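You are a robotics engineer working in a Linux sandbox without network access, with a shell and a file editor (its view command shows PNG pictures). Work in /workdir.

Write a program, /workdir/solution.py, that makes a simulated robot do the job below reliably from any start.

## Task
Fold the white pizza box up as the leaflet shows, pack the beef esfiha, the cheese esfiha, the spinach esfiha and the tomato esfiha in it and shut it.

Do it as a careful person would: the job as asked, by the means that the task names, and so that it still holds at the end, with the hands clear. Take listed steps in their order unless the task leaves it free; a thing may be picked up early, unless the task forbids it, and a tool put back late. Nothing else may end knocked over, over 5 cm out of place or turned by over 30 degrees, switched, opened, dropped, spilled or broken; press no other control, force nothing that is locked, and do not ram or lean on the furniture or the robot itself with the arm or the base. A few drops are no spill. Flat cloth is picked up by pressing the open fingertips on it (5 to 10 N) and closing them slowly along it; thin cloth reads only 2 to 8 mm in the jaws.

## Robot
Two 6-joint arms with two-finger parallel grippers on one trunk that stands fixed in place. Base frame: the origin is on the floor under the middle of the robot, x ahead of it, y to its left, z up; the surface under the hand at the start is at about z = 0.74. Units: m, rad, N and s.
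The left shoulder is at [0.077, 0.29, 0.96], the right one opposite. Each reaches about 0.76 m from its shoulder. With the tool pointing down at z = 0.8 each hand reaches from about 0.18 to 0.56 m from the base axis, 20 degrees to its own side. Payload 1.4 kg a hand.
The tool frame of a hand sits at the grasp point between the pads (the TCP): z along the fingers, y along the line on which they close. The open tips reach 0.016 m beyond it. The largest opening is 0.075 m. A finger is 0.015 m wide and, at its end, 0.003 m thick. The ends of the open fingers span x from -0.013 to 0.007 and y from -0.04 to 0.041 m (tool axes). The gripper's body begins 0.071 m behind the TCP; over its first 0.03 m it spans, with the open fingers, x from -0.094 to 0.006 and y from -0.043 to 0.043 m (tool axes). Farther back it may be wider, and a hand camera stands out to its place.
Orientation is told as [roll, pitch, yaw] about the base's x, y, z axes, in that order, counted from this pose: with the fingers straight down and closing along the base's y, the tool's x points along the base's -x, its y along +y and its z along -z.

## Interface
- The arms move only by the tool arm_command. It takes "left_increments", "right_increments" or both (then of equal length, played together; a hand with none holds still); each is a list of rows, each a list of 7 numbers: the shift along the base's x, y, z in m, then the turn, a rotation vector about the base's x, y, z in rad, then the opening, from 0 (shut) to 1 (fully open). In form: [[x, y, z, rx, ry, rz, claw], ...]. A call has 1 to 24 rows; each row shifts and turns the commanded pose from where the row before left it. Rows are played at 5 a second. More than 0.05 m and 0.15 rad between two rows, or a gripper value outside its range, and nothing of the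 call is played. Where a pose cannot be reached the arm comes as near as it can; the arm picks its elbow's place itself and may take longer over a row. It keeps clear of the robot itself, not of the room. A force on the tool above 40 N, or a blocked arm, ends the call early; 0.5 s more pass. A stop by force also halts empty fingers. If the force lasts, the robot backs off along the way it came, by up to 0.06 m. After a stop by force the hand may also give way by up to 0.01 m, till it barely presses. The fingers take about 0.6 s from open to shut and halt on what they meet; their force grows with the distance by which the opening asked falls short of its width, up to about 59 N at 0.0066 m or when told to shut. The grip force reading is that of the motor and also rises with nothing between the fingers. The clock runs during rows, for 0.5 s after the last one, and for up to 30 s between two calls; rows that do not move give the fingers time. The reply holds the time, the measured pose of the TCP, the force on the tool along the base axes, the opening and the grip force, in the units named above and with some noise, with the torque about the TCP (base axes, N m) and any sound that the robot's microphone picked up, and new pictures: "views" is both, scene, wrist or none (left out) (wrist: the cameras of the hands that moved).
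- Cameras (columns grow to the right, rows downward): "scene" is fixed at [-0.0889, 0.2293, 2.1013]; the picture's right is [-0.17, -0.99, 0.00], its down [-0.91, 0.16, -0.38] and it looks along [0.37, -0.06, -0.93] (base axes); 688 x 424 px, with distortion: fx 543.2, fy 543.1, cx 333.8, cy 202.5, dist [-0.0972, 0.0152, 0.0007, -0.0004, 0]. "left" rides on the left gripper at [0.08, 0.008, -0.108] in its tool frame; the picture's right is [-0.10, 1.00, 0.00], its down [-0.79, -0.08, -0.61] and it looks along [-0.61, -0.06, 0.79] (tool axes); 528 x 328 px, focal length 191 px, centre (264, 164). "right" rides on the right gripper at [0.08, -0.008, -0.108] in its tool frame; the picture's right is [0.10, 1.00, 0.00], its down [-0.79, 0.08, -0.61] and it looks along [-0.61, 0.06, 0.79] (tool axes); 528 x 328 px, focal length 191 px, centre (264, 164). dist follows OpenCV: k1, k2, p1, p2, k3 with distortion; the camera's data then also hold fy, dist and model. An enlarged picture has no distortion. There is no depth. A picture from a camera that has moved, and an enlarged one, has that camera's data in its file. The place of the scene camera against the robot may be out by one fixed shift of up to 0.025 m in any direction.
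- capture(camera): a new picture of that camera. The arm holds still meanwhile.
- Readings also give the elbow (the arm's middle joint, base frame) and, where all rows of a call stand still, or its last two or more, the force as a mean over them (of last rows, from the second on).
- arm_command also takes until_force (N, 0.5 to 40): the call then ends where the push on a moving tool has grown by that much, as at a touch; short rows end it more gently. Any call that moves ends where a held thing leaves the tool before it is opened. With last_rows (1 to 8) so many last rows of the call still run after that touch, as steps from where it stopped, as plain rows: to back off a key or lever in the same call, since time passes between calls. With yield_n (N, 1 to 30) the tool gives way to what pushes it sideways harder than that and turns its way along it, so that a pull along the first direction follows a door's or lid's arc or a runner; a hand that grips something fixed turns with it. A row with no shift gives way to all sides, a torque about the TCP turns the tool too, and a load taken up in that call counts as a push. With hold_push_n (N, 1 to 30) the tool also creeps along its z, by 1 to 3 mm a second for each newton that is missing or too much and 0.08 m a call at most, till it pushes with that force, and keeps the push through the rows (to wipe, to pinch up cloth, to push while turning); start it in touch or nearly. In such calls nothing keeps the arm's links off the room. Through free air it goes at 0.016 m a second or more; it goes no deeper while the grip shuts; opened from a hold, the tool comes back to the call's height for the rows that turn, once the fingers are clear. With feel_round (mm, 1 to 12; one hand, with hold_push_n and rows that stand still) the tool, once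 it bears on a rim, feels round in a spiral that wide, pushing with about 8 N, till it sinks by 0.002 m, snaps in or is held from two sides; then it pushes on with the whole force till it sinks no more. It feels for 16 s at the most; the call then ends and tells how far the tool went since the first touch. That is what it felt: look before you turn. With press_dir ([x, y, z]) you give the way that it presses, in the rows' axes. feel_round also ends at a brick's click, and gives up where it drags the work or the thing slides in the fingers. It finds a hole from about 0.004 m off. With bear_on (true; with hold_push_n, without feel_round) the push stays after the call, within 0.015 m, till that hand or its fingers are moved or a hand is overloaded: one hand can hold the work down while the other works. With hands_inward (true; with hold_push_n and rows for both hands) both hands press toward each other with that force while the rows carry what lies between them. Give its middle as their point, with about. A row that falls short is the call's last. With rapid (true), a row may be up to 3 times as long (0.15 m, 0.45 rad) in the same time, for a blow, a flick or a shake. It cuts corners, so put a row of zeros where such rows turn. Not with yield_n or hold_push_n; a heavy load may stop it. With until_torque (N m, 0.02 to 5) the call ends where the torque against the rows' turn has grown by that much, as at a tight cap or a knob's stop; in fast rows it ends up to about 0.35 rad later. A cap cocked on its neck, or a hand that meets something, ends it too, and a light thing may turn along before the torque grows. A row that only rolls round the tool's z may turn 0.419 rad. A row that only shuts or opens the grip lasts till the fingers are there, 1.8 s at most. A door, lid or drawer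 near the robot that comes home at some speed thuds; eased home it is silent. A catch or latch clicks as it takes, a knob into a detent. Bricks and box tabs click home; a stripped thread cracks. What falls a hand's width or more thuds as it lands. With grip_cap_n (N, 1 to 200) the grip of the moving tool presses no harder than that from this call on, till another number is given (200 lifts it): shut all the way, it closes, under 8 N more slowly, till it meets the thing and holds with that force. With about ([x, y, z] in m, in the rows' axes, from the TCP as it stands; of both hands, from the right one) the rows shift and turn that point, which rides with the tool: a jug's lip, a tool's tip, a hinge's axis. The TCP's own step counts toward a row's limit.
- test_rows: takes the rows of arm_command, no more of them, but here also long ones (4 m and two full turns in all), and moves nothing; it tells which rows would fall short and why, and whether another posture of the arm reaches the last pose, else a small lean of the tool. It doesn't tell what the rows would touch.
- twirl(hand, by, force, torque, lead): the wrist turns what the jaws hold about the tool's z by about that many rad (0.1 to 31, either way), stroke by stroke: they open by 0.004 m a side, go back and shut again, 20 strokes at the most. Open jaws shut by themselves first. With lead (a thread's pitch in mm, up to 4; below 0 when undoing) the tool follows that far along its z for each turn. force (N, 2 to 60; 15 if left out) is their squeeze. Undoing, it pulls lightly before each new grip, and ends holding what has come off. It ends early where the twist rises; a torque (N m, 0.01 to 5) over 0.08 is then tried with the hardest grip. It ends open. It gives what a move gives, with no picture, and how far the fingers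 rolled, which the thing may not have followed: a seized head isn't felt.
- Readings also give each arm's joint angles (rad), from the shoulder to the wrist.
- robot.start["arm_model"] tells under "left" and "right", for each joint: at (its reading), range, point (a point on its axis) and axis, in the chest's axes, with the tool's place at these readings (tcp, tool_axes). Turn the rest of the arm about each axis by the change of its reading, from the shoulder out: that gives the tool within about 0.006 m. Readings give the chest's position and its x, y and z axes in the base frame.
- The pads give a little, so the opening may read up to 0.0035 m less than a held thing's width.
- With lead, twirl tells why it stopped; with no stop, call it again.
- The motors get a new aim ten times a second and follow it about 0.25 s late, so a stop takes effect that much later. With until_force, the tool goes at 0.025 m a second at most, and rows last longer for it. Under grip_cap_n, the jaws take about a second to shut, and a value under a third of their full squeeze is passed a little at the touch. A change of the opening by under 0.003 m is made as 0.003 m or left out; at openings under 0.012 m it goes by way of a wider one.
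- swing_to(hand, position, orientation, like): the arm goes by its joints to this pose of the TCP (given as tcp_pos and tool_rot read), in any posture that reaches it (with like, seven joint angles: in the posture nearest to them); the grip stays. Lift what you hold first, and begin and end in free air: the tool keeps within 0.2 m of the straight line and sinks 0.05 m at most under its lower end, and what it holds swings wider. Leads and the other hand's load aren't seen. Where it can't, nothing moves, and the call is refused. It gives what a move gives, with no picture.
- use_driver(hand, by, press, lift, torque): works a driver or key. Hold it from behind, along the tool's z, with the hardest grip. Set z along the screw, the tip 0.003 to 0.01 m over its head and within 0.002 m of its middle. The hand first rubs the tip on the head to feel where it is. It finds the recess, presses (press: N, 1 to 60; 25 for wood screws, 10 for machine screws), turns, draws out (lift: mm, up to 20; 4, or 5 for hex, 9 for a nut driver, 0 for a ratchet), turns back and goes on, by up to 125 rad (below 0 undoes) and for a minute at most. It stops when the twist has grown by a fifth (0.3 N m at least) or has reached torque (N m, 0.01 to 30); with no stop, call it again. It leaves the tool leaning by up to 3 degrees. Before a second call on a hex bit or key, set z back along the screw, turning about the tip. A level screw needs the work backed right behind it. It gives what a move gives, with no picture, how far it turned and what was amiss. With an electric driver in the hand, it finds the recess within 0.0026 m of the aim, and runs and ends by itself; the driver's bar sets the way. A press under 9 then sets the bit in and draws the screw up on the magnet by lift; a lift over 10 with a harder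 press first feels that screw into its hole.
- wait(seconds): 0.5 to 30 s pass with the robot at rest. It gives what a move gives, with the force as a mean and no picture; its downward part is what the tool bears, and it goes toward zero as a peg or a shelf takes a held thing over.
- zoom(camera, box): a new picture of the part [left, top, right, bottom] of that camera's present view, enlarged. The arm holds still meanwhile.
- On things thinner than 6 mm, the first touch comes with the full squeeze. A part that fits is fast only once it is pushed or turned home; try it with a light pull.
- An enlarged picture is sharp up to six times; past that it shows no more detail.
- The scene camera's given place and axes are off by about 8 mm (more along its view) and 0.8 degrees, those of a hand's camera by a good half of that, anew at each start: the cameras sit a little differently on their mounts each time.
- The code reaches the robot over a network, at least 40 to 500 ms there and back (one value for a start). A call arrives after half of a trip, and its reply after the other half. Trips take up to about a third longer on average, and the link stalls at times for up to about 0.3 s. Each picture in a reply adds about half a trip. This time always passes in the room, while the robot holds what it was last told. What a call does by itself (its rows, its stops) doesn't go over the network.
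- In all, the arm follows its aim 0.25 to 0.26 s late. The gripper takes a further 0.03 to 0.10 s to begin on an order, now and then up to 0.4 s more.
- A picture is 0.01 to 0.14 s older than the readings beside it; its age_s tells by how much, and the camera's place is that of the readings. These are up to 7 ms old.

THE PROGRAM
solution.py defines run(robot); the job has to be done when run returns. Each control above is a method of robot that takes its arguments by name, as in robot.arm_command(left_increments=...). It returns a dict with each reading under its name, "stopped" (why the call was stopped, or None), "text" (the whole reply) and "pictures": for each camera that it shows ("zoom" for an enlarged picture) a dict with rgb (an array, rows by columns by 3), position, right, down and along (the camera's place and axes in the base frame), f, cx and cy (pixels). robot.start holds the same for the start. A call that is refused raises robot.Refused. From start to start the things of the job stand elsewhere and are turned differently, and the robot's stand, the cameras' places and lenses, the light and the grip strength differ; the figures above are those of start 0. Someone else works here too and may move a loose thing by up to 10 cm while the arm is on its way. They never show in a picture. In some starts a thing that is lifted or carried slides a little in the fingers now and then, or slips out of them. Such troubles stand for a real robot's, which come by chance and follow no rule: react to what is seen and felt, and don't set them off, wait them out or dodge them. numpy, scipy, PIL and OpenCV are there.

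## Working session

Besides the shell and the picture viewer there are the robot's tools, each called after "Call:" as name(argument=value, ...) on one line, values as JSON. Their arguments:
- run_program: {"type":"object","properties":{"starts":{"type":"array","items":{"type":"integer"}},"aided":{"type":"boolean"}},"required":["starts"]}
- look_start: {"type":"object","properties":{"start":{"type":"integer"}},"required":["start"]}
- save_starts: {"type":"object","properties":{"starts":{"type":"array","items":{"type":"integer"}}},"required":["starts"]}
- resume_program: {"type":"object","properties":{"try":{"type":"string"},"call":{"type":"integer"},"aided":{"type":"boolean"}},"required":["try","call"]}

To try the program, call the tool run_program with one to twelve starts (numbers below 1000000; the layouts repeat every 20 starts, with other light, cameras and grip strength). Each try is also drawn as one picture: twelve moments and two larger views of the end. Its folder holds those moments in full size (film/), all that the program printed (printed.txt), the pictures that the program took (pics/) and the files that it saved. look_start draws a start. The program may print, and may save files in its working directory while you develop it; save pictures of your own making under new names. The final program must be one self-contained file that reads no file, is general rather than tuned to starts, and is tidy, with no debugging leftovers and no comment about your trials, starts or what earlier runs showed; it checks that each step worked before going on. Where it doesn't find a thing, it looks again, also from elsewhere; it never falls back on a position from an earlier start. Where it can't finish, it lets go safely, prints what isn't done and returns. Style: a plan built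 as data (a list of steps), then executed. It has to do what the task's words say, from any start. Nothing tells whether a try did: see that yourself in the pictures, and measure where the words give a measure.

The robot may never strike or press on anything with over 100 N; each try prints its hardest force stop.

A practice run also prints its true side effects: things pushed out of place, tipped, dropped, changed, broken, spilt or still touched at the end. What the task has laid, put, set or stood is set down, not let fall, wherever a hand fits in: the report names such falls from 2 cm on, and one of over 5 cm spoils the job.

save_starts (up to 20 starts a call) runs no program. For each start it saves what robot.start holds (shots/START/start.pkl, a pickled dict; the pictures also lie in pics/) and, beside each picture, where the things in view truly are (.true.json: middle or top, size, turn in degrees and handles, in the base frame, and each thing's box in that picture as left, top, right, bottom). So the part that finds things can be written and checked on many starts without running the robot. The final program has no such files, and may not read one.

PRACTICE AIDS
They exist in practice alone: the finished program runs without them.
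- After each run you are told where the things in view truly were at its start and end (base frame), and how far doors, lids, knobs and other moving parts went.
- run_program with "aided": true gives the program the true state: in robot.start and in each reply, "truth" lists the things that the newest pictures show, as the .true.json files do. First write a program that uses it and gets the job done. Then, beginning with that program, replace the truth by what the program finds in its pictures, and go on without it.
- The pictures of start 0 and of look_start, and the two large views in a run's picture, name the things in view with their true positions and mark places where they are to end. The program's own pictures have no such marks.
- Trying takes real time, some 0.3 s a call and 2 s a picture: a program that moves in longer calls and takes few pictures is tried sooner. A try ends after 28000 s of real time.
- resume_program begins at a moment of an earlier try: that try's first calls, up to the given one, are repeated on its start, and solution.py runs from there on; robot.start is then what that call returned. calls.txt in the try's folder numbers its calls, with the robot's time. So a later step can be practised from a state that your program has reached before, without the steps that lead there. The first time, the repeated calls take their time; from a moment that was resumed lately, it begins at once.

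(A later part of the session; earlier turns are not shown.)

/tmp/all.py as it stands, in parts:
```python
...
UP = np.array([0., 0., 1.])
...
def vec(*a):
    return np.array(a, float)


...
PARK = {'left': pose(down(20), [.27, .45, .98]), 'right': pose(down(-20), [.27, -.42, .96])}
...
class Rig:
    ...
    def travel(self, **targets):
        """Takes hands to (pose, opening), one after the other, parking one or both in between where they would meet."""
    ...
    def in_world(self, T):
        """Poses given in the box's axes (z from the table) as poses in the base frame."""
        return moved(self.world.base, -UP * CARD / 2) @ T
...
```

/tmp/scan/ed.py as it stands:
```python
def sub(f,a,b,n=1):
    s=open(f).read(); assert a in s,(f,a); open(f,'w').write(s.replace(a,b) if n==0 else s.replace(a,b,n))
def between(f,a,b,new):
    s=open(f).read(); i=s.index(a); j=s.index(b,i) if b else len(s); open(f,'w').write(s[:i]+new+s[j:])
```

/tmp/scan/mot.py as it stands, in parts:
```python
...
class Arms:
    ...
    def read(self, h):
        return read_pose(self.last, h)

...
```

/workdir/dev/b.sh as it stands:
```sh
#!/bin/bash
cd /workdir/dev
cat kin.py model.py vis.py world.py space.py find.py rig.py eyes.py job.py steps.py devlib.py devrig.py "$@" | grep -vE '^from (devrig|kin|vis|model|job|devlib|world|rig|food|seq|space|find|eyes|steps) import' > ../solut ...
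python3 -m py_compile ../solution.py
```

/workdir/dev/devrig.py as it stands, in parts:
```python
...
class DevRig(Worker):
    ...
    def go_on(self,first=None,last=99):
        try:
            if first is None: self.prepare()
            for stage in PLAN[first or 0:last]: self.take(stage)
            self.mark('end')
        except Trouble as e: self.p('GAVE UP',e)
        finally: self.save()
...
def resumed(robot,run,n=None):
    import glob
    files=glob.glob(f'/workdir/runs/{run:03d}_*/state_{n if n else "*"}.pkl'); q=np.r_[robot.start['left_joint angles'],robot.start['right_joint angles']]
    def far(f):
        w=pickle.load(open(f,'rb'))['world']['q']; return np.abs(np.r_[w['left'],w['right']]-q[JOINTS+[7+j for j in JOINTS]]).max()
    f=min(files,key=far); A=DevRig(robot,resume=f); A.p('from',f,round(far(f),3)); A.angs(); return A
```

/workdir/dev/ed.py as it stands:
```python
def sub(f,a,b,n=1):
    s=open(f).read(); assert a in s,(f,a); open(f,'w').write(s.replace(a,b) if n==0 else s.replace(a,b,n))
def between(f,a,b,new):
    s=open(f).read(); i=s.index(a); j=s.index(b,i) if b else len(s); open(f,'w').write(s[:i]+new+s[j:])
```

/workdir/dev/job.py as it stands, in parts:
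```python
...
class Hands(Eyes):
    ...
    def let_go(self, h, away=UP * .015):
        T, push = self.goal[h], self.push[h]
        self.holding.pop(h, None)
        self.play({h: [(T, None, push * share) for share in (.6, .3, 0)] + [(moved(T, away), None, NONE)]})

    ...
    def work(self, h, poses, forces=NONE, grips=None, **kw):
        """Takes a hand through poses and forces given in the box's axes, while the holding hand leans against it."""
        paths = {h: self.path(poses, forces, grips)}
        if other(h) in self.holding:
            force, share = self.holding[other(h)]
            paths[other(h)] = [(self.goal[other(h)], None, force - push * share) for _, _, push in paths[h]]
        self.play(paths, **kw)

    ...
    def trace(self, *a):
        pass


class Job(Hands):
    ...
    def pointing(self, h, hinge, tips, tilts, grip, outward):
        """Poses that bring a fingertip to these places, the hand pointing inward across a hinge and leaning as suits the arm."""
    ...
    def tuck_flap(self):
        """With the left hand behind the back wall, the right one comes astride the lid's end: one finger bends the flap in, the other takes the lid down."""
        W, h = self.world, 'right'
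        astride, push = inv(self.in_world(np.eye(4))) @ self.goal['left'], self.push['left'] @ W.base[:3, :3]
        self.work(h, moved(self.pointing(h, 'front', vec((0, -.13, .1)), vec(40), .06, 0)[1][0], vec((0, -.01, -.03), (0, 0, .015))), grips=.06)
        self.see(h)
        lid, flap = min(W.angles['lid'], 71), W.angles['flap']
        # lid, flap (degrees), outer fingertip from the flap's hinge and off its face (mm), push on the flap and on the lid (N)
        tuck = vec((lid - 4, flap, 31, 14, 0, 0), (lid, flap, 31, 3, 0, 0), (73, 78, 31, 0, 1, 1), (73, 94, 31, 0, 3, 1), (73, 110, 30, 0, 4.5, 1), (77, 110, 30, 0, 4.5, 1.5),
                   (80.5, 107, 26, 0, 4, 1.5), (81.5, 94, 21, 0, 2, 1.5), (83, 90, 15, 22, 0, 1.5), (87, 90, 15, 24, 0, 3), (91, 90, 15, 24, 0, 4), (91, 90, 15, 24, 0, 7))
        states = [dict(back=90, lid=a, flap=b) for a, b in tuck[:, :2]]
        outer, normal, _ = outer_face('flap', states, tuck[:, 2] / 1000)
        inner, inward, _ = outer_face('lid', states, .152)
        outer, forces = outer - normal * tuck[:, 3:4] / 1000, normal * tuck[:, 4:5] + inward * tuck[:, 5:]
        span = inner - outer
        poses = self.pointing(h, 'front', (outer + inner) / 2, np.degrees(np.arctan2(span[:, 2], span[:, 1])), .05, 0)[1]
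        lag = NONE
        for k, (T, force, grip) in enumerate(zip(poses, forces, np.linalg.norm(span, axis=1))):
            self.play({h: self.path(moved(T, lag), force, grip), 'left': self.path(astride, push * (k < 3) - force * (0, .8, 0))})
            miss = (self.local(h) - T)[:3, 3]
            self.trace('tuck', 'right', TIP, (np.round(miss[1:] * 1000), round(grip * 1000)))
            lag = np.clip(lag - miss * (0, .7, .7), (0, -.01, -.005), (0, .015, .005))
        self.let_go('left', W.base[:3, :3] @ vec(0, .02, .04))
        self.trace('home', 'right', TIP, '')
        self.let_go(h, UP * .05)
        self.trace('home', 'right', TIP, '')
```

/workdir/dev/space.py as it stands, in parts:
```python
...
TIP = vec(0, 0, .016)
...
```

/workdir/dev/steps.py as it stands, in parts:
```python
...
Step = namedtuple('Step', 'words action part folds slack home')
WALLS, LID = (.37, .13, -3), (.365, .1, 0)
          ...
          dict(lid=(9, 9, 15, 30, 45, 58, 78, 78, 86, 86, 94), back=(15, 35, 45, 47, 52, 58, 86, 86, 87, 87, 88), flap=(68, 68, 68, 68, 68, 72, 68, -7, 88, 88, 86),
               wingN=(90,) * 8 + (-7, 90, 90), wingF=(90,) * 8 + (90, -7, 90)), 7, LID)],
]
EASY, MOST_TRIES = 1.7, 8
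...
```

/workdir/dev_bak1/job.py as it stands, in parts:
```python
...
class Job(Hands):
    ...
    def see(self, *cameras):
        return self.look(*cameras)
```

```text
truly, at the end (base frame, m): white pizza box middle [0.369, 0.099, 0.741], turned -1.0 degrees; white pizza box left back ear middle [0.306, 0.193, 0.766], turned to 89.4 degrees (shut 90.0, open 0.0); white pizza box back wall middle [0.37, 0.196, 0.766], turned to 87.9 degrees (shut 90.0, open 0.0); white pizza box left lid wing middle [0.282, 0.104, 0.767], turned to 90.7 degrees (shut 90.0, open 0.0); white pizza box lid middle [0.369, 0.105, 0.786], turned to 94.1 degrees (shut 90.0, open 0.0); white pizza box left side middle [0.277, 0.1, 0.766], turned to 89.5 degrees (shut 90.0, open 0.0); white pizza box right back ear middle [0.435, 0.191, 0.766], turned to 89.4 degrees (shut 90.0, open 0.0); white pizza box right lid wing middle [0.454, 0.101, 0.767], turned to 94.2 degrees (shut 90.0, open 0.0); white pizza box wall top middle [0.367, 0.005, 0.79], turned to 81.0 degrees (shut 90.0, open 0.0); white pizza box right side middle [0.46, 0.097, 0.766], turned to 89.5 degrees (shut 90.0, open 0.0); white pizza box inner wall middle [0.367, 0.009, 0.767], turned to 98.0 degrees (shut 90.0, open 0.0); white pizza box front wall middle [0.367, 0.002, 0.766], turned to 89.5 degrees (shut 90.0, open 0.0); esfiha tray middle [0.462, -0.202, 0.744], turned -87.0 degrees
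truly, parts that move: white pizza box left front ear turns from 90 (shut) to 0 (open) degrees: -0 at the start, -27.9 to 157.4 on the way, 89.6 at the end; white pizza box left side turns from 90 (shut) to 0 (open) degrees: 0 at the start, 0 to 146.7 on the way, 89.5 at the end; white pizza box front wall turns from 90 (shut) to 0 (open) degrees: -0 at the start, -0.5 to 90.7 on the way, 89.5 at the end; white pizza box wall top turns from 90 (shut) to 0 (open) degrees: -0 at the start, -0.4 to 97.4 on the way, 81 at the end; white pizza box inner wall turns from 90 (shut) to 0 (open) degrees: 0 at the start, 0 to 106.7 on the way, 98 at the end; white pizza box left back ear turns from 90 (shut) to 0 (open) degrees: 0 at the start, -27.9 to 163.2 on the way, 89.4 at the end; white pizza box right front ear turns from 90 (shut) to 0 (open) degrees: -0 at the start, -26.7 to 143.3 on the way, 89.6 at the end; white pizza box back wall turns from 90 (shut) to 0 (open) degrees: -0 at the start, -1.8 to 90.5 on the way, 87.9 at the end
While trying to pack the cheese esfiha: it is not in the fingers.
TIME 1475 cpu 189 sim 1255 {'arm_command': 884, 'wait': 119, 'capture': 51, 'zoom': 2}

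start 67: the program ran to its end; ended at 1356 s after 618 calls; force stops 0; side effects: none; picture: runs/084_start67/film.png
truly, at the start (base frame, m): white pizza box middle [0.377, 0.209, 0.741], turned -1.0 degrees; beef esfiha middle [0.501, -0.133, 0.752], turned 68.0 degrees; white pizza box inside top [0.377, 0.211, 0.743], turned -1.0 degrees; cheese esfiha middle [0.417, -0.159, 0.752], turned 138.0 degrees; spinach esfiha middle [0.376, -0.081, 0.752], turned -152.0 degrees; tomato esfiha middle [0.291, -0.107, 0.752], turned -82.0 degrees; esfiha tray middle [0.396, -0.12, 0.744], turned 68.0 degrees; white pizza box front wall middle [0.375, 0.088, 0.741], turned to -0.0 degrees (shut 90.0, open 0.0); white pizza box left side middle [0.261, 0.211, 0.741], turned to 0.0 degrees (shut 90.0, open 0.0); white pizza box wall top middle [0.374, 0.061, 0.741], turned to -0.0 degrees (shut 90.0, open 0.0); white pizza box left front ear middle [0.259, 0.089, 0.741], turned to -0.0 degrees (shut 90.0, open 0.0); white pizza box right side middle [0.493, 0.207, 0.741], turned to 0.0 degrees (shut 90.0, open 0.0); white pizza box inner wall middle [0.374, 0.034, 0.741], turned to 0.0 degrees (shut 90.0, open 0.0); white pizza box back wall middle [0.379, 0.33, 0.741], turned to -0.0 degrees (shut 90.0, open 0.0); white pizza box right front ear middle [0.49, 0.085, 0.741], turned to -0.0 degrees (shut 90.0, open 0.0); white pizza box left back ear middle [0.264, 0.332, 0.741], turned to 0.0 degrees (shut 90.0, open 0.0)
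truly, at the end (base frame, m): white pizza box middle [0.375, 0.115, 0.741], turned -2.0 degrees; white pizza box inside top [0.375, 0.116, 0.743], turned -2.0 degrees; white pizza box left back ear middle [0.313, 0.21, 0.766], turned to 90.0 degrees (shut 90.0, open 0.0); white pizza box back wall middle [0.378, 0.212, 0.766], turned to 88.7 degrees (shut 90.0, open 0.0); white pizza box left lid wing middle [0.288, 0.121, 0.767], turned to 90.2 degrees (shut 90.0, open 0.0); white pizza box left side middle [0.283, 0.118, 0.766], turned to 89.5 degrees (shut 90.0, open 0.0); white pizza box lid middle [0.375, 0.121, 0.786], turned to 93.4 degrees (shut 90.0, open 0.0); white pizza box right back ear middle [0.443, 0.205, 0.766], turned to 90.7 degrees (shut 90.0, open 0.0); white pizza box wall top middle [0.372, 0.021, 0.79], turned to 79.4 degrees (shut 90.0, open 0.0); white pizza box right lid wing middle [0.461, 0.115, 0.767], turned to 93.8 degrees (shut 90.0, open 0.0); white pizza box right side middle [0.467, 0.112, 0.766], turned to 89.5 degrees (shut 90.0, open 0.0); white pizza box lid flap middle [0.372, 0.029, 0.763], turned to 86.6 degrees (shut 90.0, open 0.0); white pizza box inner wall middle [0.372, 0.025, 0.767], turned to 99.6 degrees (shut 90.0, open 0.0); white pizza box front wall middle [0.372, 0.018, 0.766], turned to 89.5 degrees (shut 90.0, open 0.0); esfiha tray middle [0.396, -0.12, 0.744], turned 68.0 degrees
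truly, parts that move: white pizza box front wall turns from 90 (shut) to 0 (open) degrees: -0 at the start, -1.2 to 91.5 on the way, 89.5 at the end; white pizza box left side turns from 90 (shut) to 0 (open) degrees: 0 at the start, 0 to 145 on the way, 89.5 at the end; white pizza box wall top turns from 90 (shut) to 0 (open) degrees: -0 at the start, -0.4 to 90.1 on the way, 79.4 at the end; white pizza box left front ear turns from 90 (shut) to 0 (open) degrees: -0 at the start, -24.6 to 159.8 on the way, 89.6 at the end; white pizza box right side turns from 90 (shut) to 0 (open) degrees: 0 at the start, 0 to 145.4 on the way, 89.5 at the end; white pizza box inner wall turns from 90 (shut) to 0 (open) degrees: 0 at the start, 0 to 108.6 on the way, 99.6 at the end; white pizza box back wall turns from 90 (shut) to 0 (open) degrees: -0 at the start, -1.8 to 90.5 on the way, 88.7 at the end; white pizza box right front ear turns from 90 (shut) to 0 (open) degrees: -0 at the start, -25.7 to 153.7 on the way, 89.6 at the end
TIME 1650 cpu 200 sim 1356 {'arm_command': 1015, 'wait': 115, 'capture': 60, 'zoom': 2}

start 73: the program ran to its end; ended at 1316 s after 632 calls; force stops 0; side effects: none; picture: runs/084_start73/film.png
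truly, at the start (base frame, m): white pizza box middle [0.343, 0.181, 0.741], turned 19.0 degrees; beef esfiha middle [0.271, -0.254, 0.752], turned -74.0 degrees; white pizza box inside top [0.343, 0.183, 0.743], turned 19.0 degrees; cheese esfiha middle [0.32, -0.181, 0.752], turned -4.0 degrees; spinach esfiha middle [0.401, -0.215, 0.752], turned 66.0 degrees; tomato esfiha middle [0.451, -0.143, 0.752], turned 136.0 degrees; white pizza box front wall middle [0.382, 0.067, 0.741], turned to -0.0 degrees (shut 90.0, open 0.0); white pizza box left front ear middle [0.273, 0.028, 0.741], turned to -0.0 degrees (shut 90.0, open 0.0); white pizza box wall top middle [0.391, 0.041, 0.741], turned to -0.0 degrees (shut 90.0, open 0.0); white pizza box inner wall middle [0.4, 0.016, 0.741], turned to 0.0 degrees (shut 90.0, open 0.0); white pizza box left side middle [0.234, 0.144, 0.741], turned to 0.0 degrees (shut 90.0, open 0.0); esfiha tray middle [0.361, -0.198, 0.744], turned -74.0 degrees; white pizza box right front ear middle [0.492, 0.103, 0.741], turned to -0.0 degrees (shut 90.0, open 0.0); white pizza box right side middle [0.453, 0.219, 0.741], turned to 0.0 degrees (shut 90.0, open 0.0); white pizza box left back ear middle [0.195, 0.258, 0.741], turned to 0.0 degrees (shut 90.0, open 0.0); white pizza box back wall middle [0.304, 0.296, 0.741], turned to -0.0 degrees (shut 90.0, open 0.0)
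truly, at the end (base frame, m): white pizza box middle [0.355, 0.104, 0.741], turned 0.0 degrees; white pizza box inside top [0.355, 0.105, 0.743], turned 0.0 degrees; white pizza box left back ear middle [0.291, 0.197, 0.766], turned to 89.4 degrees (shut 90.0, open 0.0); white pizza box back wall middle [0.356, 0.201, 0.766], turned to 87.7 degrees (shut 90.0, open 0.0); white pizza box left lid wing middle [0.268, 0.108, 0.767], turned to 89.5 degrees (shut 90.0, open 0.0); white pizza box left side middle [0.263, 0.104, 0.766], turned to 89.6 degrees (shut 90.0, open 0.0); white pizza box lid middle [0.355, 0.11, 0.786], turned to 94.4 degrees (shut 90.0, open 0.0); white pizza box wall top middle [0.354, 0.01, 0.79], turned to 79.8 degrees (shut 90.0, open 0.0); esfiha tray middle [0.361, -0.198, 0.744], turned -74.0 degrees; white pizza box right side middle [0.447, 0.103, 0.766], turned to 89.6 degrees (shut 90.0, open 0.0); white pizza box inner wall middle [0.354, 0.014, 0.767], turned to 99.2 degrees (shut 90.0, open 0.0); white pizza box front wall middle [0.354, 0.007, 0.766], turned to 89.5 degrees (shut 90.0, open 0.0)
truly, parts that move: white pizza box front wall turns from 90 (shut) to 0 (open) degrees: -0 at the start, -1.6 to 90.6 on the way, 89.5 at the end; white pizza box left front ear turns from 90 (shut) to 0 (open) degrees: -0 at the start, -28.6 to 163.1 on the way, 89.6 at the end; white pizza box wall top turns from 90 (shut) to 0 (open) degrees: -0 at the start, -0.1 to 97.5 on the way, 79.8 at the end; white pizza box inner wall turns from 90 (shut) to 0 (open) degrees: 0 at the start, 0 to 108.9 on the way, 99.2 at the end; white pizza box left side turns from 90 (shut) to 0 (open) degrees: 0 at the start, 0 to 146.9 on the way, 89.6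 at the end; white pizza box right front ear turns from 90 (shut) to 0 (open) degrees: -0 at the start, -28.9 to 155.2 on the way, 89.6 at the end; white pizza box right side turns from 90 (shut) to 0 (open) degrees: 0 at the start, 0 to 147 on the way, 89.6 at the end; white pizza box left back ear turns from 90 (shut) to 0 (open) degrees: 0 at the start, -28.5 to 162.7 on the way, 89.4 at the end
TIME 1676 cpu 232 sim 1316 {'arm_command': 992, 'wait': 111, 'capture': 54, 'zoom': 2}

start 68: the program ran to its end; ended at 1344 s after 630 calls; force stops 0; side effects: none; picture: runs/084_start68/film.png
truly, at the start (base frame, m): white pizza box middle [0.457, 0.051, 0.741], turned 19.0 degrees; beef esfiha middle [0.513, -0.221, 0.752], turned 120.0 degrees; white pizza box inside top [0.457, 0.052, 0.743], turned 19.0 degrees; cheese esfiha middle [0.483, -0.304, 0.752], turned -170.0 degrees; spinach esfiha middle [0.396, -0.29, 0.752], turned -100.0 degrees; tomato esfiha middle [0.365, -0.372, 0.752], turned -30.0 degrees; white pizza box left side middle [0.348, 0.012, 0.741], turned to 0.0 degrees (shut 90.0, open 0.0); esfiha tray middle [0.439, -0.297, 0.744], turned 120.0 degrees; white pizza box left back ear middle [0.309, 0.126, 0.741], turned to 0.0 degrees (shut 90.0, open 0.0); white pizza box left front ear middle [0.389, -0.103, 0.741], turned to -0.0 degrees (shut 90.0, open 0.0); white pizza box back wall middle [0.418, 0.165, 0.741], turned to -0.0 degrees (shut 90.0, open 0.0); white pizza box left lid wing middle [0.278, 0.242, 0.741], turned to 0.0 degrees (shut 90.0, open 0.0); white pizza box front wall middle [0.497, -0.063, 0.741], turned to -0.0 degrees (shut 90.0, open 0.0); white pizza box wall top middle [0.506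, -0.089, 0.741], turned to -0.0 degrees (shut 90.0, open 0.0); white pizza box inner wall middle [0.515, -0.115, 0.741], turned to 0.0 degrees (shut 90.0, open 0.0); white pizza box lid middle [0.379, 0.274, 0.741], turned to 0.0 degrees (shut 90.0, open 0.0)
truly, at the end (base frame, m): white pizza box middle [0.379, 0.052, 0.741], turned -7.0 degrees; white pizza box inside top [0.379, 0.054, 0.743], turned -7.0 degrees; white pizza box back wall middle [0.391, 0.149, 0.766], turned to 88.9 degrees (shut 90.0, open 0.0); white pizza box left lid wing middle [0.293, 0.066, 0.767], turned to 90.0 degrees (shut 90.0, open 0.0); white pizza box left side middle [0.288, 0.063, 0.766], turned to 89.5 degrees (shut 90.0, open 0.0); white pizza box lid middle [0.38, 0.058, 0.786], turned to 93.1 degrees (shut 90.0, open 0.0); white pizza box right back ear middle [0.455, 0.136, 0.766], turned to 91.4 degrees (shut 90.0, open 0.0); white pizza box wall top middle [0.368, -0.04, 0.79], turned to 79.8 degrees (shut 90.0, open 0.0); esfiha tray middle [0.439, -0.297, 0.744], turned 120.0 degrees; white pizza box inner wall middle [0.368, -0.037, 0.767], turned to 99.2 degrees (shut 90.0, open 0.0); white pizza box right side middle [0.47, 0.041, 0.766], turned to 89.5 degrees (shut 90.0, open 0.0); white pizza box front wall middle [0.367, -0.044, 0.766], turned to 89.5 degrees (shut 90.0, open 0.0); white pizza box right front ear middle [0.43, -0.048, 0.766], turned to 89.6 degrees (shut 90.0, open 0.0)
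truly, parts that move: white pizza box left side turns from 90 (shut) to 0 (open) degrees: 0 at the start, 0 to 144.9 on the way, 89.5 at the end; white pizza box left back ear turns from 90 (shut) to 0 (open) degrees: 0 at the start, -24.2 to 163.1 on the way, 90.4 at the end; white pizza box left front ear turns from 90 (shut) to 0 (open) degrees: -0 at the start, -24.2 to 149.9 on the way, 89.6 at the end; white pizza box back wall turns from 90 (shut) to 0 (open) degrees: -0 at the start, -1 to 90.5 on the way, 88.9 at the end; white pizza box left lid wing turns from 90 (shut) to 0 (open) degrees: 0 at the start, 0 to 161.8 on the way, 90 at the end; white pizza box front wall turns from 90 (shut) to 0 (open) degrees: -0 at the start, -0.5 to 90.6 on the way, 89.5 at the end; white pizza box wall top turns from 90 (shut) to 0 (open) degrees: -0 at the start, -0.3 to 97.2 on the way, 79.8 at the end; white pizza box inner wall turns from 90 (shut) to 0 (open) degrees: 0 at the start, 0 to 109.5 on the way, 99.2 at the end
TIME 1692 cpu 234 sim 1343 {'arm_command': 1011, 'wait': 122, 'capture': 54, 'zoom': 2}
```

```bash
cd /workdir/dev; sed -n '/^== shut/,$p' ../runs/084_start75/trace.txt | cut -c1-170; sed -n '/^== shut/,$p' ../runs/084_start61/trace.txt | cut -c1-170
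```

```text
== shut the lid 1.7 @578 1290s
583 see (0.6, 46) [-2.2 -1.5 -0.2]
587 over l [ 1.9 72.8 51.4] F [1. 1. 1.] [-4. -1.] back=90 lid=68 [-2.3 -2.5 -0.5]
591 see (0.62, 54) [-2.3 -2.5 -0.5]
592 tuck r [ -0.5 -71.8 117.5] F [-3. -6. -1.] (array([-1.,  1.]), 62)  [-4.2 -2.1  0. ]
593 tuck r [  0.  -71.   99.6] F [2. 4. 1.] (array([ 0., -1.]), 55) lid=70 [-4.2 -2.1  0. ]
594 tuck r [ -0.  -73.2  85.2] F [ 2.  3. -1.] (array([-2., -1.]), 50) flap=73 lid=74 [-4.2 -2.1  0. ]
595 tuck r [ -0.  -65.7  84.3] F [ 1.  1. -0.] (array([ 2., -0.]), 44) flap=91 back=87 lid=77 [-5.2 -3.8  0.1]
596 tuck r [ -1.2 -60.7  85.5] F [1. 1. 0.] (array([2., 1.]), 37) flap=106 back=86 [-5.2 -3.8  0.1]
597 tuck r [ -0.2 -63.4  76.6] F [-1. -2.  0.] (array([2., 3.]), 37) lid=80 [-5.2 -3.8  0.1]
598 tuck r [ -0.7 -65.9  67.6] F [-0. -1.  0.] (array([1., 2.]), 36) flap=102 back=87 lid=83 [-6.2 -3.5  0. ]
599 tuck r [  1.  -69.   63.5] F [-0. -1.  2.] (array([ 1., -1.]), 38) flap=91 lid=86 [-6.2 -3.5  0. ]
MOVED 600 white pizza [ -7. -24.   0.]
MOVED 600 beef esfiha [ -6. -22.   0.]
MOVED 600 cheese esfi [ -7. -23.   0.]
MOVED 600 spinach esf [ -6. -22.   0.]
MOVED 600 tomato esfi [ -6. -22.   0.]
600 tuck r [  2.3 -85.2  62.7] F [-1. -3.  1.] (array([-3., -2.]), 57)  [ 0.8 20.2  0.1]
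601 tuck r [  0.6 -85.   58.2] F [ 1. -4. 18.] (array([-2.,  6.]), 59) lid=88 [ 0.8 20.2  0.1]
STOP 602 stopped in row 1 (right hand): the force on the tool passed its limit at 47 N (the reading
602 BACK OFF stopped in row 1 (right hand): the force on the tool passed its limit at 47 N (t
610 locate (0.74, 89, 0.7) [ 0.8 19.3  0.2]
614 locate (0.8, 121, 4.5) [ 3.2 -2.3 -1. ]
614 box [354.  84. -14.] [ 4.  -4.1 -1. ] back=87(-1) lid=87(+1) flap=90(-4)
== end @614 1391s
TIME 1391 cpu 179 sim 1175 {'arm_command': 837, 'wait': 94, 'capture': 45, 'zoom': 2}
== shut the lid 0.4 @597 1475s
602 see (0.71, 50) [-6.6 12.1  2. ]
606 over l [ 2.8 74.5 50.6] F [2. 0. 1.] [-2. -1.] back=90 lid=70 [-10.3   7.3   1.4]
610 see (0.67, 53) [-9.9  7.3  1.7]
611 tuck r [ -0.3 -75.6 112.6] F [-4. -4. -1.] (array([-2.,  2.]), 62)  [-10.9   9.3   1.9]
612 tuck r [  1.2 -74.1  95.2] F [4. 4. 1.] (array([-0.,  0.]), 55)  [-10.9   9.3   1.9]
613 tuck r [ -0.1 -72.9  84.9] F [ 4.  3. -1.] (array([-1., -1.]), 50) flap=72 lid=74 [-11.2   9.    1.6]
614 tuck r [ -0.1 -66.1  83.4] F [ 2. -0.  0.] (array([ 1., -1.]), 44) flap=88 back=86 lid=78 [-11.2   8.7   1.6]
615 tuck r [ -0.5 -61.1  85.6] F [ 1. -1.  1.] (array([2., 1.]), 37) flap=106 [-11.9   8.    1.9]
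616 tuck r [ -0.7 -63.8  74.7] F [ 0. -1.  2.] (array([1., 2.]), 37) flap=104 lid=81 [-11.9   8.    1.9]
617 tuck r [ -0.6 -67.1  67.5] F [-2. -1.  1.] (array([0., 2.]), 36) flap=98 lid=83 [-11.9   8.    1.9]
618 tuck r [  0.2 -70.   64.6] F [-4. -2.  1.] (array([ 0., -0.]), 38) flap=91 lid=85 [-11.9   8.    1.9]
619 tuck r [  2.2 -82.3  62.7] F [-3. -3.  0.] (array([-0., -2.]), 57) back=88 lid=86 [-11.9   8.3   1.9]
620 tuck r [  2.6 -84.7  50.2] F [ 3.  3. -0.] (array([-1., -2.]), 59) back=89 bearF=91 lid=90 [-11.9   8.3   1.9]
621 tuck r [  1.7 -85.4  39.4] F [1. 2. 2.] (array([-2., -0.]), 59) flap=89 back=90 bearN=92 bearF=92 lid=91 [-11.9   8.3   1.9]
622 tuck r [  2.1 -85.   38.2] F [-3. -2.  5.] (array([-2., -1.]), 59)  [-11.9   8.3   1.9]
623 home r [  2.1 -84.9  38.5] F [-0. -0.  4.]   [-11.9   8.3   1.9]
624 home r [  0.7 -85.1  89.3] F [ 1.  1. -3.]  back=88 flap=87 bearN=91 bearF=91 lid=93 [-11.9   8.3   1.9]
628 locate (0.76, 127, 30.0) [-11.9   8.1   1.9]
628 box [379.  54.  -8.] [-4.5  9.2  1.6] back=88(-2) lid=93(+1)
== end @628 1565s
TIME 1565 cpu 198 sim 1246 {'arm_command': 964, 'wait': 108, 'capture': 48, 'zoom': 2}
```

```bash
cd /workdir/dev && python3 - <<'P'
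from ed import *
sub('job.py','(80.5, 107, 26, 0, 4, 1.5), (81.5, 94, 21, 0, 2, 1.5), (83, 90, 15, 22, 0, 1.5), (87, 90, 15, 24, 0, 3)','(80.5, 107, 26, 0, 4, 1.5), (81, 96, 16, 0, 2, 1.5), (81.5, 90, 8, 22, 0, 1.5), (87, 90, 13, 24, 0, 3)')
s=open('job.py').read()
s+='''
    def press_lid(self):
        """Presses the end of a lid that stands ajar down onto the walls."""
        h = 'right'
        cost, poses = self.pointing(h, 'front', vec(0, -.055, 0) + np.outer((.12, .05, .05), UP), vec(10, 10, 10), 0, 0)
        yield cost
        self.travel(left=(PARK['left'], None), right=(self.in_world(poses[0]), 0))
        self.see(h)
        self.work(h, poses[1:], np.outer((3, 8), -UP), step=.008)
        self.trace('home', 'right', TIP, '')
        self.let_go(h, UP * .05)
'''
open('job.py','w').write(s)
sub('steps.py',"wingF=(90,) * 8 + (90, -7, 90)), 7, LID)],\n","wingF=(90,) * 8 + (90, -7, 90)), 11, LID)],\n    [Step('press the lid down', 'press_lid', (), dict(lid=(86, 94), back=(87, 88)), 3.5, LID)],\n")
P
cat > e30.py <<'P'
def run(robot):
    A=resumed(robot,84); A.loud=True; A.mute=('felt',); A.go_on(7)
P
./b.sh e30.py; grep -h "^== shut" ../runs/084_*/brief.txt | tr '\n' ' '; grep -h " box " ../runs/08[24]_*/brief.txt | grep -E "lid=(8|9)[0-9]" | sed 's/.*\]//' 
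```

```text
== shut the lid 0.4 @597 1475s == shut the lid 0.8 @591 1413s == shut the lid 0.5 @623 1696s == shut the lid 0.5 @664 1749s == shut the lid 0.7 @587 1553s == shut the lid 0.4 @599 1605s == shut the lid 0.4 @607 1432s == shut the lid 0.7 @616 1579s == shut the lid 0.8 @581 1397s == shut the lid 0.6 @601 1587s == shut the lid 1.7 @578 1290s == shut the lid 1.7 @610 1344s  wingN=-7(+94) lid=86(+2) back=87(-3) flap=91(-5)
 back=88(-3) lid=94(+1)
 back=89(-1) lid=93(+0) flap=87(-1)
 back=89(-3) lid=93(+1) flap=87(-1)
 back=88(-1) lid=94(+1) flap=86(+0)
 back=89(-2) lid=93(+1) top=79(-13) flap=87(-1)
 back=89(-1) lid=93(+0) top=80(-15) flap=87(-1)
 back=88(-1) lid=94(+1) flap=86(+0)
 back=89(-2) lid=93(+1) top=81(-6) flap=86(+0)
 back=88(-1) lid=94(+0) top=81(-12) flap=86(+0)
 back=88(-1) lid=94(+0) flap=85(+1)
 back=89(-1) wingN=88(-4) lid=93(+0)
 back=88(-2) lid=93(+1)
 back=89(-1) lid=93(+0) flap=87(-1)
 back=88(-2) lid=94(+1) flap=86(+0)
 back=88(-1) lid=94(+0)
 back=89(-1) lid=93(+0) flap=87(-1)
 back=89(-3) wingN=90(+10) lid=93(+1) flap=87(-1)
 wingN=88(+13) back=89(-2) lid=93(+1) bearF=91(-4) flap=87(-1) inner=99(-7)
 back=88(-1) lid=94(+0)
 back=88(-1) lid=94(+0) flap=86(+0)
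 back=88(-1) wingN=90(+10) lid=94(+0)
 back=87(-1) lid=87(+1) flap=90(-4)
 back=88(-1) lid=94(+0) flap=86(+0)
```

Call:
resume_program(try="084_start75", call=614, aided=true)

```text
start 75: the program ran to its end; ended at 1201 s after 10 calls; force stops 1, the hardest at 47 N; side effects: none; picture: runs/085_start75/film.png
truly, at the start (base frame, m): white pizza box middle [0.414, 0.112, 0.741], turned -13.0 degrees; beef esfiha middle [0.56, -0.2, 0.752], turned 90.0 degrees; white pizza box inside top [0.415, 0.114, 0.743], turned -13.0 degrees; cheese esfiha middle [0.492, -0.257, 0.752], turned 160.0 degrees; spinach esfiha middle [0.424, -0.201, 0.752], turned -130.0 degrees; tomato esfiha middle [0.356, -0.258, 0.752], turned -60.0 degrees; white pizza box left front ear middle [0.275, 0.019, 0.741], turned to -0.0 degrees (shut 90.0, open 0.0); white pizza box left side middle [0.302, 0.138, 0.741], turned to 0.0 degrees (shut 90.0, open 0.0); white pizza box front wall middle [0.387, -0.005, 0.741], turned to -0.0 degrees (shut 90.0, open 0.0); white pizza box wall top middle [0.381, -0.032, 0.741], turned to -0.0 degrees (shut 90.0, open 0.0); white pizza box inner wall middle [0.375, -0.058, 0.741], turned to 0.0 degrees (shut 90.0, open 0.0); esfiha tray middle [0.458, -0.229, 0.744], turned 90.0 degrees; white pizza box left back ear middle [0.329, 0.255, 0.741], turned to 0.0 degrees (shut 90.0, open 0.0); white pizza box right front ear middle [0.5, -0.033, 0.741], turned to -0.0 degrees (shut 90.0, open 0.0); white pizza box back wall middle [0.441, 0.23, 0.741], turned to -0.0 degrees (shut 90.0, open 0.0); white pizza box right side middle [0.527, 0.086, 0.741], turned to 0.0 degrees (shut 90.0, open 0.0)
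truly, at the end (base frame, m): white pizza box inside top [0.35, 0.089, 0.743], turned -13.0 degrees; white pizza box left lid wing middle [0.266, 0.11, 0.767], turned to 89.2 degrees (shut 90.0, open 0.0); white pizza box left side middle [0.261, 0.108, 0.766], turned to 89.5 degrees (shut 90.0, open 0.0); white pizza box lid middle [0.351, 0.093, 0.786], turned to 93.1 degrees (shut 90.0, open 0.0); white pizza box back wall middle [0.371, 0.182, 0.766], turned to 88.8 degrees (shut 90.0, open 0.0); white pizza box wall top middle [0.33, -0.004, 0.79], turned to 80.5 degrees (shut 90.0, open 0.0); white pizza box inner wall middle [0.331, 0.0, 0.767], turned to 98.5 degrees (shut 90.0, open 0.0); white pizza box right side middle [0.44, 0.068, 0.766], turned to 89.5 degrees (shut 90.0, open 0.0); white pizza box front wall middle [0.329, -0.007, 0.766], turned to 89.5 degrees (shut 90.0, open 0.0); esfiha tray middle [0.458, -0.229, 0.744], turned 91.0 degrees
truly, parts that move: white pizza box left front ear turns from 90 (shut) to 0 (open) degrees: -0 at the start, -28.1 to 159.6 on the way, 89.6 at the end; white pizza box left side turns from 90 (shut) to 0 (open) degrees: 0 at the start, 0 to 146.8 on the way, 89.5 at the end; white pizza box front wall turns from 90 (shut) to 0 (open) degrees: -0 at the start, -2.4 to 90.8 on the way, 89.5 at the end; white pizza box wall top turns from 90 (shut) to 0 (open) degrees: -0 at the start, -0.3 to 97.7 on the way, 80.5 at the end; white pizza box inner wall turns from 90 (shut) to 0 (open) degrees: 0 at the start, -0.1 to 108.3 on the way, 98.5 at the end; white pizza box left back ear turns from 90 (shut) to 0 (open) degrees: 0 at the start, -28 to 163.7 on the way, 91.5 at the end; white pizza box right front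 ear turns from 90 (shut) to 0 (open) degrees: -0 at the start, -25.1 to 153 on the way, 89.6 at the end; white pizza box back wall turns from 90 (shut) to 0 (open) degrees: -0 at the start, -2 to 90.5 on the way, 88.8 at the end
== press the lid down 0.0 @614 0s
618 see (0.66, 82) [ 4.  -3.9 -1.1]
619 home r [  0.3 -57.2  47.7] F [2. 4. 5.]  flap=87 lid=93 back=89 [ 4.6 -3.4 -0.7]
624 locate (0.79, 116, inf) [ 4.6 -3.5 -0.7]
624 box [357.  85. -13.] [ 6.8 -3.  -0.3] bearN=92(-4) lid=93(+1)
== end @624 31s
TIME 31 cpu 7 sim 1201 {'arm_command': 24, 'wait': 2, 'capture': 2}
```

Call:
resume_program(try="084_start75", call=578, aided=true)

```text
start 75: the program ran to its end; ended at 1168 s after 31 calls; force stops 0; side effects: none; picture: runs/086_start75/film.png
truly, at the start (base frame, m): white pizza box middle [0.414, 0.112, 0.741], turned -13.0 degrees; beef esfiha middle [0.56, -0.2, 0.752], turned 90.0 degrees; white pizza box inside top [0.415, 0.114, 0.743], turned -13.0 degrees; cheese esfiha middle [0.492, -0.257, 0.752], turned 160.0 degrees; spinach esfiha middle [0.424, -0.201, 0.752], turned -130.0 degrees; tomato esfiha middle [0.356, -0.258, 0.752], turned -60.0 degrees; white pizza box left front ear middle [0.275, 0.019, 0.741], turned to -0.0 degrees (shut 90.0, open 0.0); white pizza box left side middle [0.302, 0.138, 0.741], turned to 0.0 degrees (shut 90.0, open 0.0); white pizza box front wall middle [0.387, -0.005, 0.741], turned to -0.0 degrees (shut 90.0, open 0.0); white pizza box wall top middle [0.381, -0.032, 0.741], turned to -0.0 degrees (shut 90.0, open 0.0); white pizza box inner wall middle [0.375, -0.058, 0.741], turned to 0.0 degrees (shut 90.0, open 0.0); esfiha tray middle [0.458, -0.229, 0.744], turned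 90.0 degrees; white pizza box left back ear middle [0.329, 0.255, 0.741], turned to 0.0 degrees (shut 90.0, open 0.0); white pizza box right front ear middle [0.5, -0.033, 0.741], turned to -0.0 degrees (shut 90.0, open 0.0); white pizza box back wall middle [0.441, 0.23, 0.741], turned to -0.0 degrees (shut 90.0, open 0.0); white pizza box right side middle [0.527, 0.086, 0.741], turned to 0.0 degrees (shut 90.0, open 0.0)
truly, at the end (base frame, m): white pizza box inside top [0.356, 0.112, 0.743], turned -13.0 degrees; white pizza box left lid wing middle [0.272, 0.133, 0.767], turned to 89.2 degrees (shut 90.0, open 0.0); white pizza box back wall middle [0.378, 0.205, 0.766], turned to 88.0 degrees (shut 90.0, open 0.0); white pizza box left side middle [0.267, 0.13, 0.766], turned to 89.6 degrees (shut 90.0, open 0.0); white pizza box lid middle [0.357, 0.116, 0.786], turned to 94.0 degrees (shut 90.0, open 0.0); white pizza box wall top middle [0.335, 0.019, 0.79], turned to 79.6 degrees (shut 90.0, open 0.0); white pizza box inner wall middle [0.336, 0.022, 0.767], turned to 99.4 degrees (shut 90.0, open 0.0); white pizza box right side middle [0.445, 0.089, 0.766], turned to 89.5 degrees (shut 90.0, open 0.0); white pizza box front wall middle [0.334, 0.016, 0.766], turned to 89.5 degrees (shut 90.0, open 0.0); esfiha tray middle [0.458, -0.229, 0.744], turned 91.0 degrees
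truly, parts that move: white pizza box left front ear turns from 90 (shut) to 0 (open) degrees: -0 at the start, -28.1 to 159.6 on the way, 89.6 at the end; white pizza box left side turns from 90 (shut) to 0 (open) degrees: 0 at the start, 0 to 146.8 on the way, 89.6 at the end; white pizza box front wall turns from 90 (shut) to 0 (open) degrees: -0 at the start, -2.4 to 90.8 on the way, 89.5 at the end; white pizza box wall top turns from 90 (shut) to 0 (open) degrees: -0 at the start, -0.3 to 97.7 on the way, 79.6 at the end; white pizza box inner wall turns from 90 (shut) to 0 (open) degrees: 0 at the start, -0.1 to 108.3 on the way, 99.4 at the end; white pizza box left back ear turns from 90 (shut) to 0 (open) degrees: 0 at the start, -28 to 163.7 on the way, 90.4 at the end; white pizza box right front ear turns from 90 (shut) to 0 (open) degrees: -0 at the start, -25.1 to 153 on the way, 89.6 at the end; white pizza box back wall turns from 90 (shut) to 0 (open) degrees: -0 at the start, -2 to 90.5 on the way, 88 at the end
== shut the lid 1.7 @578 0s
583 see (0.59, 37) [-2.2 -1.5 -0.2]
587 over l [ 1.8 73.3 51.6] F [1. 1. 3.] [-3. -1.] back=90 lid=68 [-4.7 -2.5 -0.7]
591 see (0.63, 58) [-4.7 -2.5 -0.7]
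592 tuck r [  0.4 -71.3 116.9] F [-2. -6.  0.] (array([-0., -0.]), 62)  [-4.9 -3.4  0. ]
593 tuck r [  0.9 -70.3 100.5] F [ 3.  5. -0.] (array([ 1., -1.]), 55) lid=69 [-4.9 -3.4  0. ]
594 tuck r [  0.6 -73.1  84.2] F [0. 1. 0.] (array([-1., -2.]), 50) flap=72 lid=74 [-4.9 -3.4  0. ]
595 tuck r [  0.9 -65.5  85.4] F [ 1.  0. -1.] (array([2., 1.]), 44) flap=90 back=86 lid=77 [-5.9 -4.4  0. ]
596 tuck r [ -0.2 -61.3  86. ] F [ 1. -1.  0.] (array([2., 2.]), 37) flap=105 [-5.9 -4.4  0. ]
597 tuck r [  0.2 -63.7  76.1] F [-0. -1.  2.] (array([1., 3.]), 37) lid=80 [-5.9 -4.4  0. ]
598 tuck r [ -0.6 -65.6  67.3] F [-2. -2.  1.] (array([1., 2.]), 36) flap=101 lid=83 [-5.9 -4.4  0. ]
599 tuck r [  2.2 -69.2  67. ] F [-1. -3.  0.] (array([ 0., -2.]), 35) flap=91 lid=85 [-5.9 -4.4  0. ]
600 tuck r [  2.8 -83.4  70.3] F [-1. -2. -0.] (array([-2., -3.]), 55)  [-5.9 -4.4  0. ]
601 tuck r [  1.2 -87.1  50.1] F [-1. -0.  1.] (array([-3., -3.]), 58) flap=89 back=88 lid=91 [-5.9 -4.4  0. ]
602 tuck r [  0.3 -86.5  39.3] F [2. 3. 1.] (array([-3., -0.]), 59) flap=86 lid=94 [-5.9 -4.4  0. ]
603 tuck r [  0.1 -85.7  39. ] F [-1. -3.  3.] (array([-2., -1.]), 59)  [-5.9 -4.4  0. ]
604 home r [  0.1 -85.6  39.1] F [-2. -3.  4.]   [-5.9 -4.4  0. ]
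605 home r [ -0.6 -82.1  89.8] F [ 2.  1. -2.]   [-5.9 -4.4  0. ]
609 locate (0.78, 104, 41.8) [-6.1 -4.2 -0.2]
609 box [356. 105. -14.] [-0.6 -4.7 -1. ] back=88(-2) lid=94(+0) flap=86(+0)
== end @609 64s
TIME 64 cpu 10 sim 1167 {'arm_command': 53, 'wait': 2, 'capture': 2}
```

```bash
cd /workdir/dev && sed -n '/^== pack the cheese/,/^== pack the spin/p' ../runs/084_start79/trace.txt | cut -c1-150; sed -n '/^== roll/,/^== raise the back/p' ../runs/084_start66/brief.txt | cut -c1-150; grep -H MOVED ../runs/084_*/brief.txt | grep -v esf | cut -c9-80 | head -50
```

```text
== pack the cheese esfiha 0.1 @501 1146s
505 plan (array([ 0., 30., 70.]), 0.19) 
MOVED 509 cheese esfi [-51. -61.   0.]
511 shift [-0.   0.3  0.   2.   2.   0. ] 
517 felt r [ 121.8 -251.2    4.2] F [-0. -0.  8.] [16.   7.8 -1.2]  [-7.1  2.7  0.2]
519 gripped r [ 120.8 -252.9    7.4] F [-1. -0.  0.] (0.0, 10.2)  [-7.1  2.6  0.2]
519 BACK OFF it is not in the fingers
527 locate (0.76, 81, inf) [-6.9  2.9 -0. ]
527 box [363. 103. -14.] [-6.9  3.   0. ] 
== pack the cheese esfiha 0.1 @527 1189s
531 plan (array([ 0., 30., 70.]), 0.19) 
537 shift [-0.4  0.4  0.   0.   0.   0. ] 
543 felt r [  88.  -321.6    4.7] F [-3. -1. 10.] [16.   8.5 -0.1]  [-7.1  2.7  0.2]
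545 gripped r [  86.1 -323.9    7.2] F [2. 0. 0.] (52.3, 7.1)  [-7.1  2.7  0.2]
546 carry r [  85.7 -324.9   10.3] F [ 1.  0. -1.] (52.3, 6.9)  [-7.1  2.7  0.2]
MOVED 547 cheese esfi [ 0.  0. 61.]
547 carry r [  85.  -324.1   71.4] F [ 1.  1. -3.] (52.3, 7.2)  [-7.1  2.7  0.2]
MOVED 548 cheese esfi [ 25. 287.  -1.]
548 carry r [ 41.9 -39.6  71.6] F [-3. -7. -1.] (52.3, 6.5)  [-6.9  2.8  0. ]
MOVED 549 cheese esfi [  0.   0. -64.]
549 carry r [ 41.3 -39.9   7.4] F [-1. -3.  2.] (52.3, 7.3)  [-6.9  2.8  0. ]
549 carry r [ 41.3 -39.9   7.4] F [-1. -3.  2.] (52.3, 7.3)  [-6.9  2.8  0. ]
555 locate (0.81, 86, inf) [-6.9  3.   0. ]
555 box [363. 103. -14.] [-7.2  3.4 -0. ] 
== pack the spinach esfiha 0.3 @555 1231s
== roll the front wall over the ears 0.3 @258 743s
258 plan (0.2630899933762648, array([-20.,   1.,   5., -15.,   0.]), array([-2.6, 35.4])) 
281 BACK OFF the edge slipped off the finger
289 box [368. 143. -14.] [ 8.  -1.3 -1.2] 
293 box [368. 142. -13.] [ 8.2 -1.6 -1. ] 
== roll the front wall over the ears 0.3 @293 799s
293 plan (0.41972735289967994, array([-20.,   1.,   5., -15.,  10.]), array([-0.5, 39.2])) 
HEARD 351 heard: click, click
359 box [368. 140. -14.] [ 7.7 -1.9 -1.3] top=79(+4) inner=100(-2) front=90(+2)
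== fold in the far wing 2.4 @359 908s
359 plan (0.0, 'left', 'sideN', array([1., 0., 0.])) 
365 pinched l [-90.1  -0.8  23.6] F [ 1. -1.  1.] 2.4 sideN=90 [ 6.7 -1.4 -1.2]
MOVED 366 white pizza [ -6. -45.   1.]
371 box [361.  97.  -0.] [ 7.4 -0.2 -1.2] 
371 plan ('left', [0.55], array([ 10.,   1.,  10., -15.]), array([ -9.4, 209. ])) 
408 box [362.  99.  -1.] [ 6.5 -1.4 -1.2] 
== fold in the near wing 6.6 @408 1011s
408 plan (0.0, 'left', 'sideN', array([1., 0., 0.])) 
414 pinched l [-91.    0.1  22.9] F [-2.  1.  1.] 2.4  [ 7.9 -1.9 -1. ]
MOVED 415 white pizza [26. -2.  1.]
420 box [390.  98. -14.] [ 7.8 -0.8 -1.1] 
420 plan ('left', [2.46], array([30.,  0.,  5., 15.]), array([ -5.3, 216.5])) 
420 BACK OFF no clear way for the hands
428 box [390.  99. -14.] [ 8.  -0.4 -1.1] 
432 box [386.  98. -14.] [ 3.7 -1.4 -1.6] wingF=93(-1)
== fold in the near wing 2.6 @432 1120s
432 plan ('left', [2.9], array([30.,  0.,  5., 15.]), array([-19.3, 219.6])) 
472 box [387.  99. -15.] [ 6.7 -1.  -1.2] wingN=91(-2)
== raise the back wall and the lid 9.8 @472 1226s
084_start61/brief.txt:MOVED 125 white pizza [85. 28.  1.]
084_start61/brief.txt:MOVED 247 white pizza [ -6. -17.   0.]
084_start61/brief.txt:MOVED 378 white pizza [ 20. -95.   2.]
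084_start62/brief.txt:MOVED 127 white pizza [77. 10.  0.]
084_start62/brief.txt:MOVED 244 white pizza [ -8. -51.   0.]
084_start62/brief.txt:MOVED 374 white pizza [-13. -28.   0.]
084_start64/brief.txt:MOVED 132 white pizza [ 69. -34.   1.]
084_start64/brief.txt:MOVED 228 white pizza [-27.  55.   0.]
084_start64/brief.txt:MOVED 353 white pizza [   5. -152.   -1.]
084_start66/brief.txt:MOVED 112 white pizza [-153.    5.    2.]
084_start66/brief.txt:MOVED 366 white pizza [ -6. -45.   1.]
084_start66/brief.txt:MOVED 415 white pizza [26. -2.  1.]
084_start66/brief.txt:MOVED 479 white pizza [-27.  -6.   0.]
084_start67/brief.txt:MOVED 333 white pizza [-11. -95.   0.]
084_start68/brief.txt:MOVED 120 white pizza [-81.  72.   1.]
084_start68/brief.txt:MOVED 241 white pizza [ 3. 15.  0.]
084_start68/brief.txt:MOVED 332 white pizza [-10. -47.   0.]
084_start68/brief.txt:MOVED 383 white pizza [  8. -45.   0.]
084_start69/brief.txt:MOVED 123 white pizza [20. 17.  1.]
084_start69/brief.txt:MOVED 241 white pizza [-29.  16.   1.]
084_start69/brief.txt:MOVED 338 white pizza [-10. -45.   0.]
084_start69/brief.txt:MOVED 389 white pizza [  7. -46.   0.]
084_start70/brief.txt:MOVED 117 white pizza [-109.  -58.    1.]
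084_start70/brief.txt:MOVED 235 white pizza [ 0. 56.  1.]
084_start70/brief.txt:MOVED 253 white pizza [13.  1. -1.]
084_start70/brief.txt:MOVED 269 white pizza [-13. -60.   1.]
084_start70/brief.txt:MOVED 340 white pizza [  1. -42.   1.]
084_start70/brief.txt:MOVED 390 white pizza [  0. -34.   0.]
084_start70/brief.txt:MOVED 442 white pizza [ 1. 28.  0.]
084_start71/brief.txt:MOVED 124 white pizza [-111.  -33.    0.]
084_start71/brief.txt:MOVED 365 white pizza [ 26. -53.   0.]
084_start73/brief.txt:MOVED 212 white pizza [16. -6.  0.]
084_start73/brief.txt:MOVED 330 white pizza [   0. -119.    0.]
084_start73/brief.txt:MOVED 383 white pizza [-8. 37.  1.]
084_start75/brief.txt:MOVED 223 white pizza [-44.   7.   0.]
084_start75/brief.txt:MOVED 360 white pizza [-12.  -1.   1.]
084_start75/brief.txt:MOVED 402 white pizza [ -3.  -7. -11.]
084_start75/brief.txt:MOVED 600 white pizza [ -7. -24.   0.]
084_start79/brief.txt:MOVED 125 white pizza [-101.  -64.    1.]
084_start79/brief.txt:MOVED 332 white pizza [-12. -29.   0.]
084_start79/brief.txt:MOVED 410 white pizza [ -3.  -7. -11.]
```

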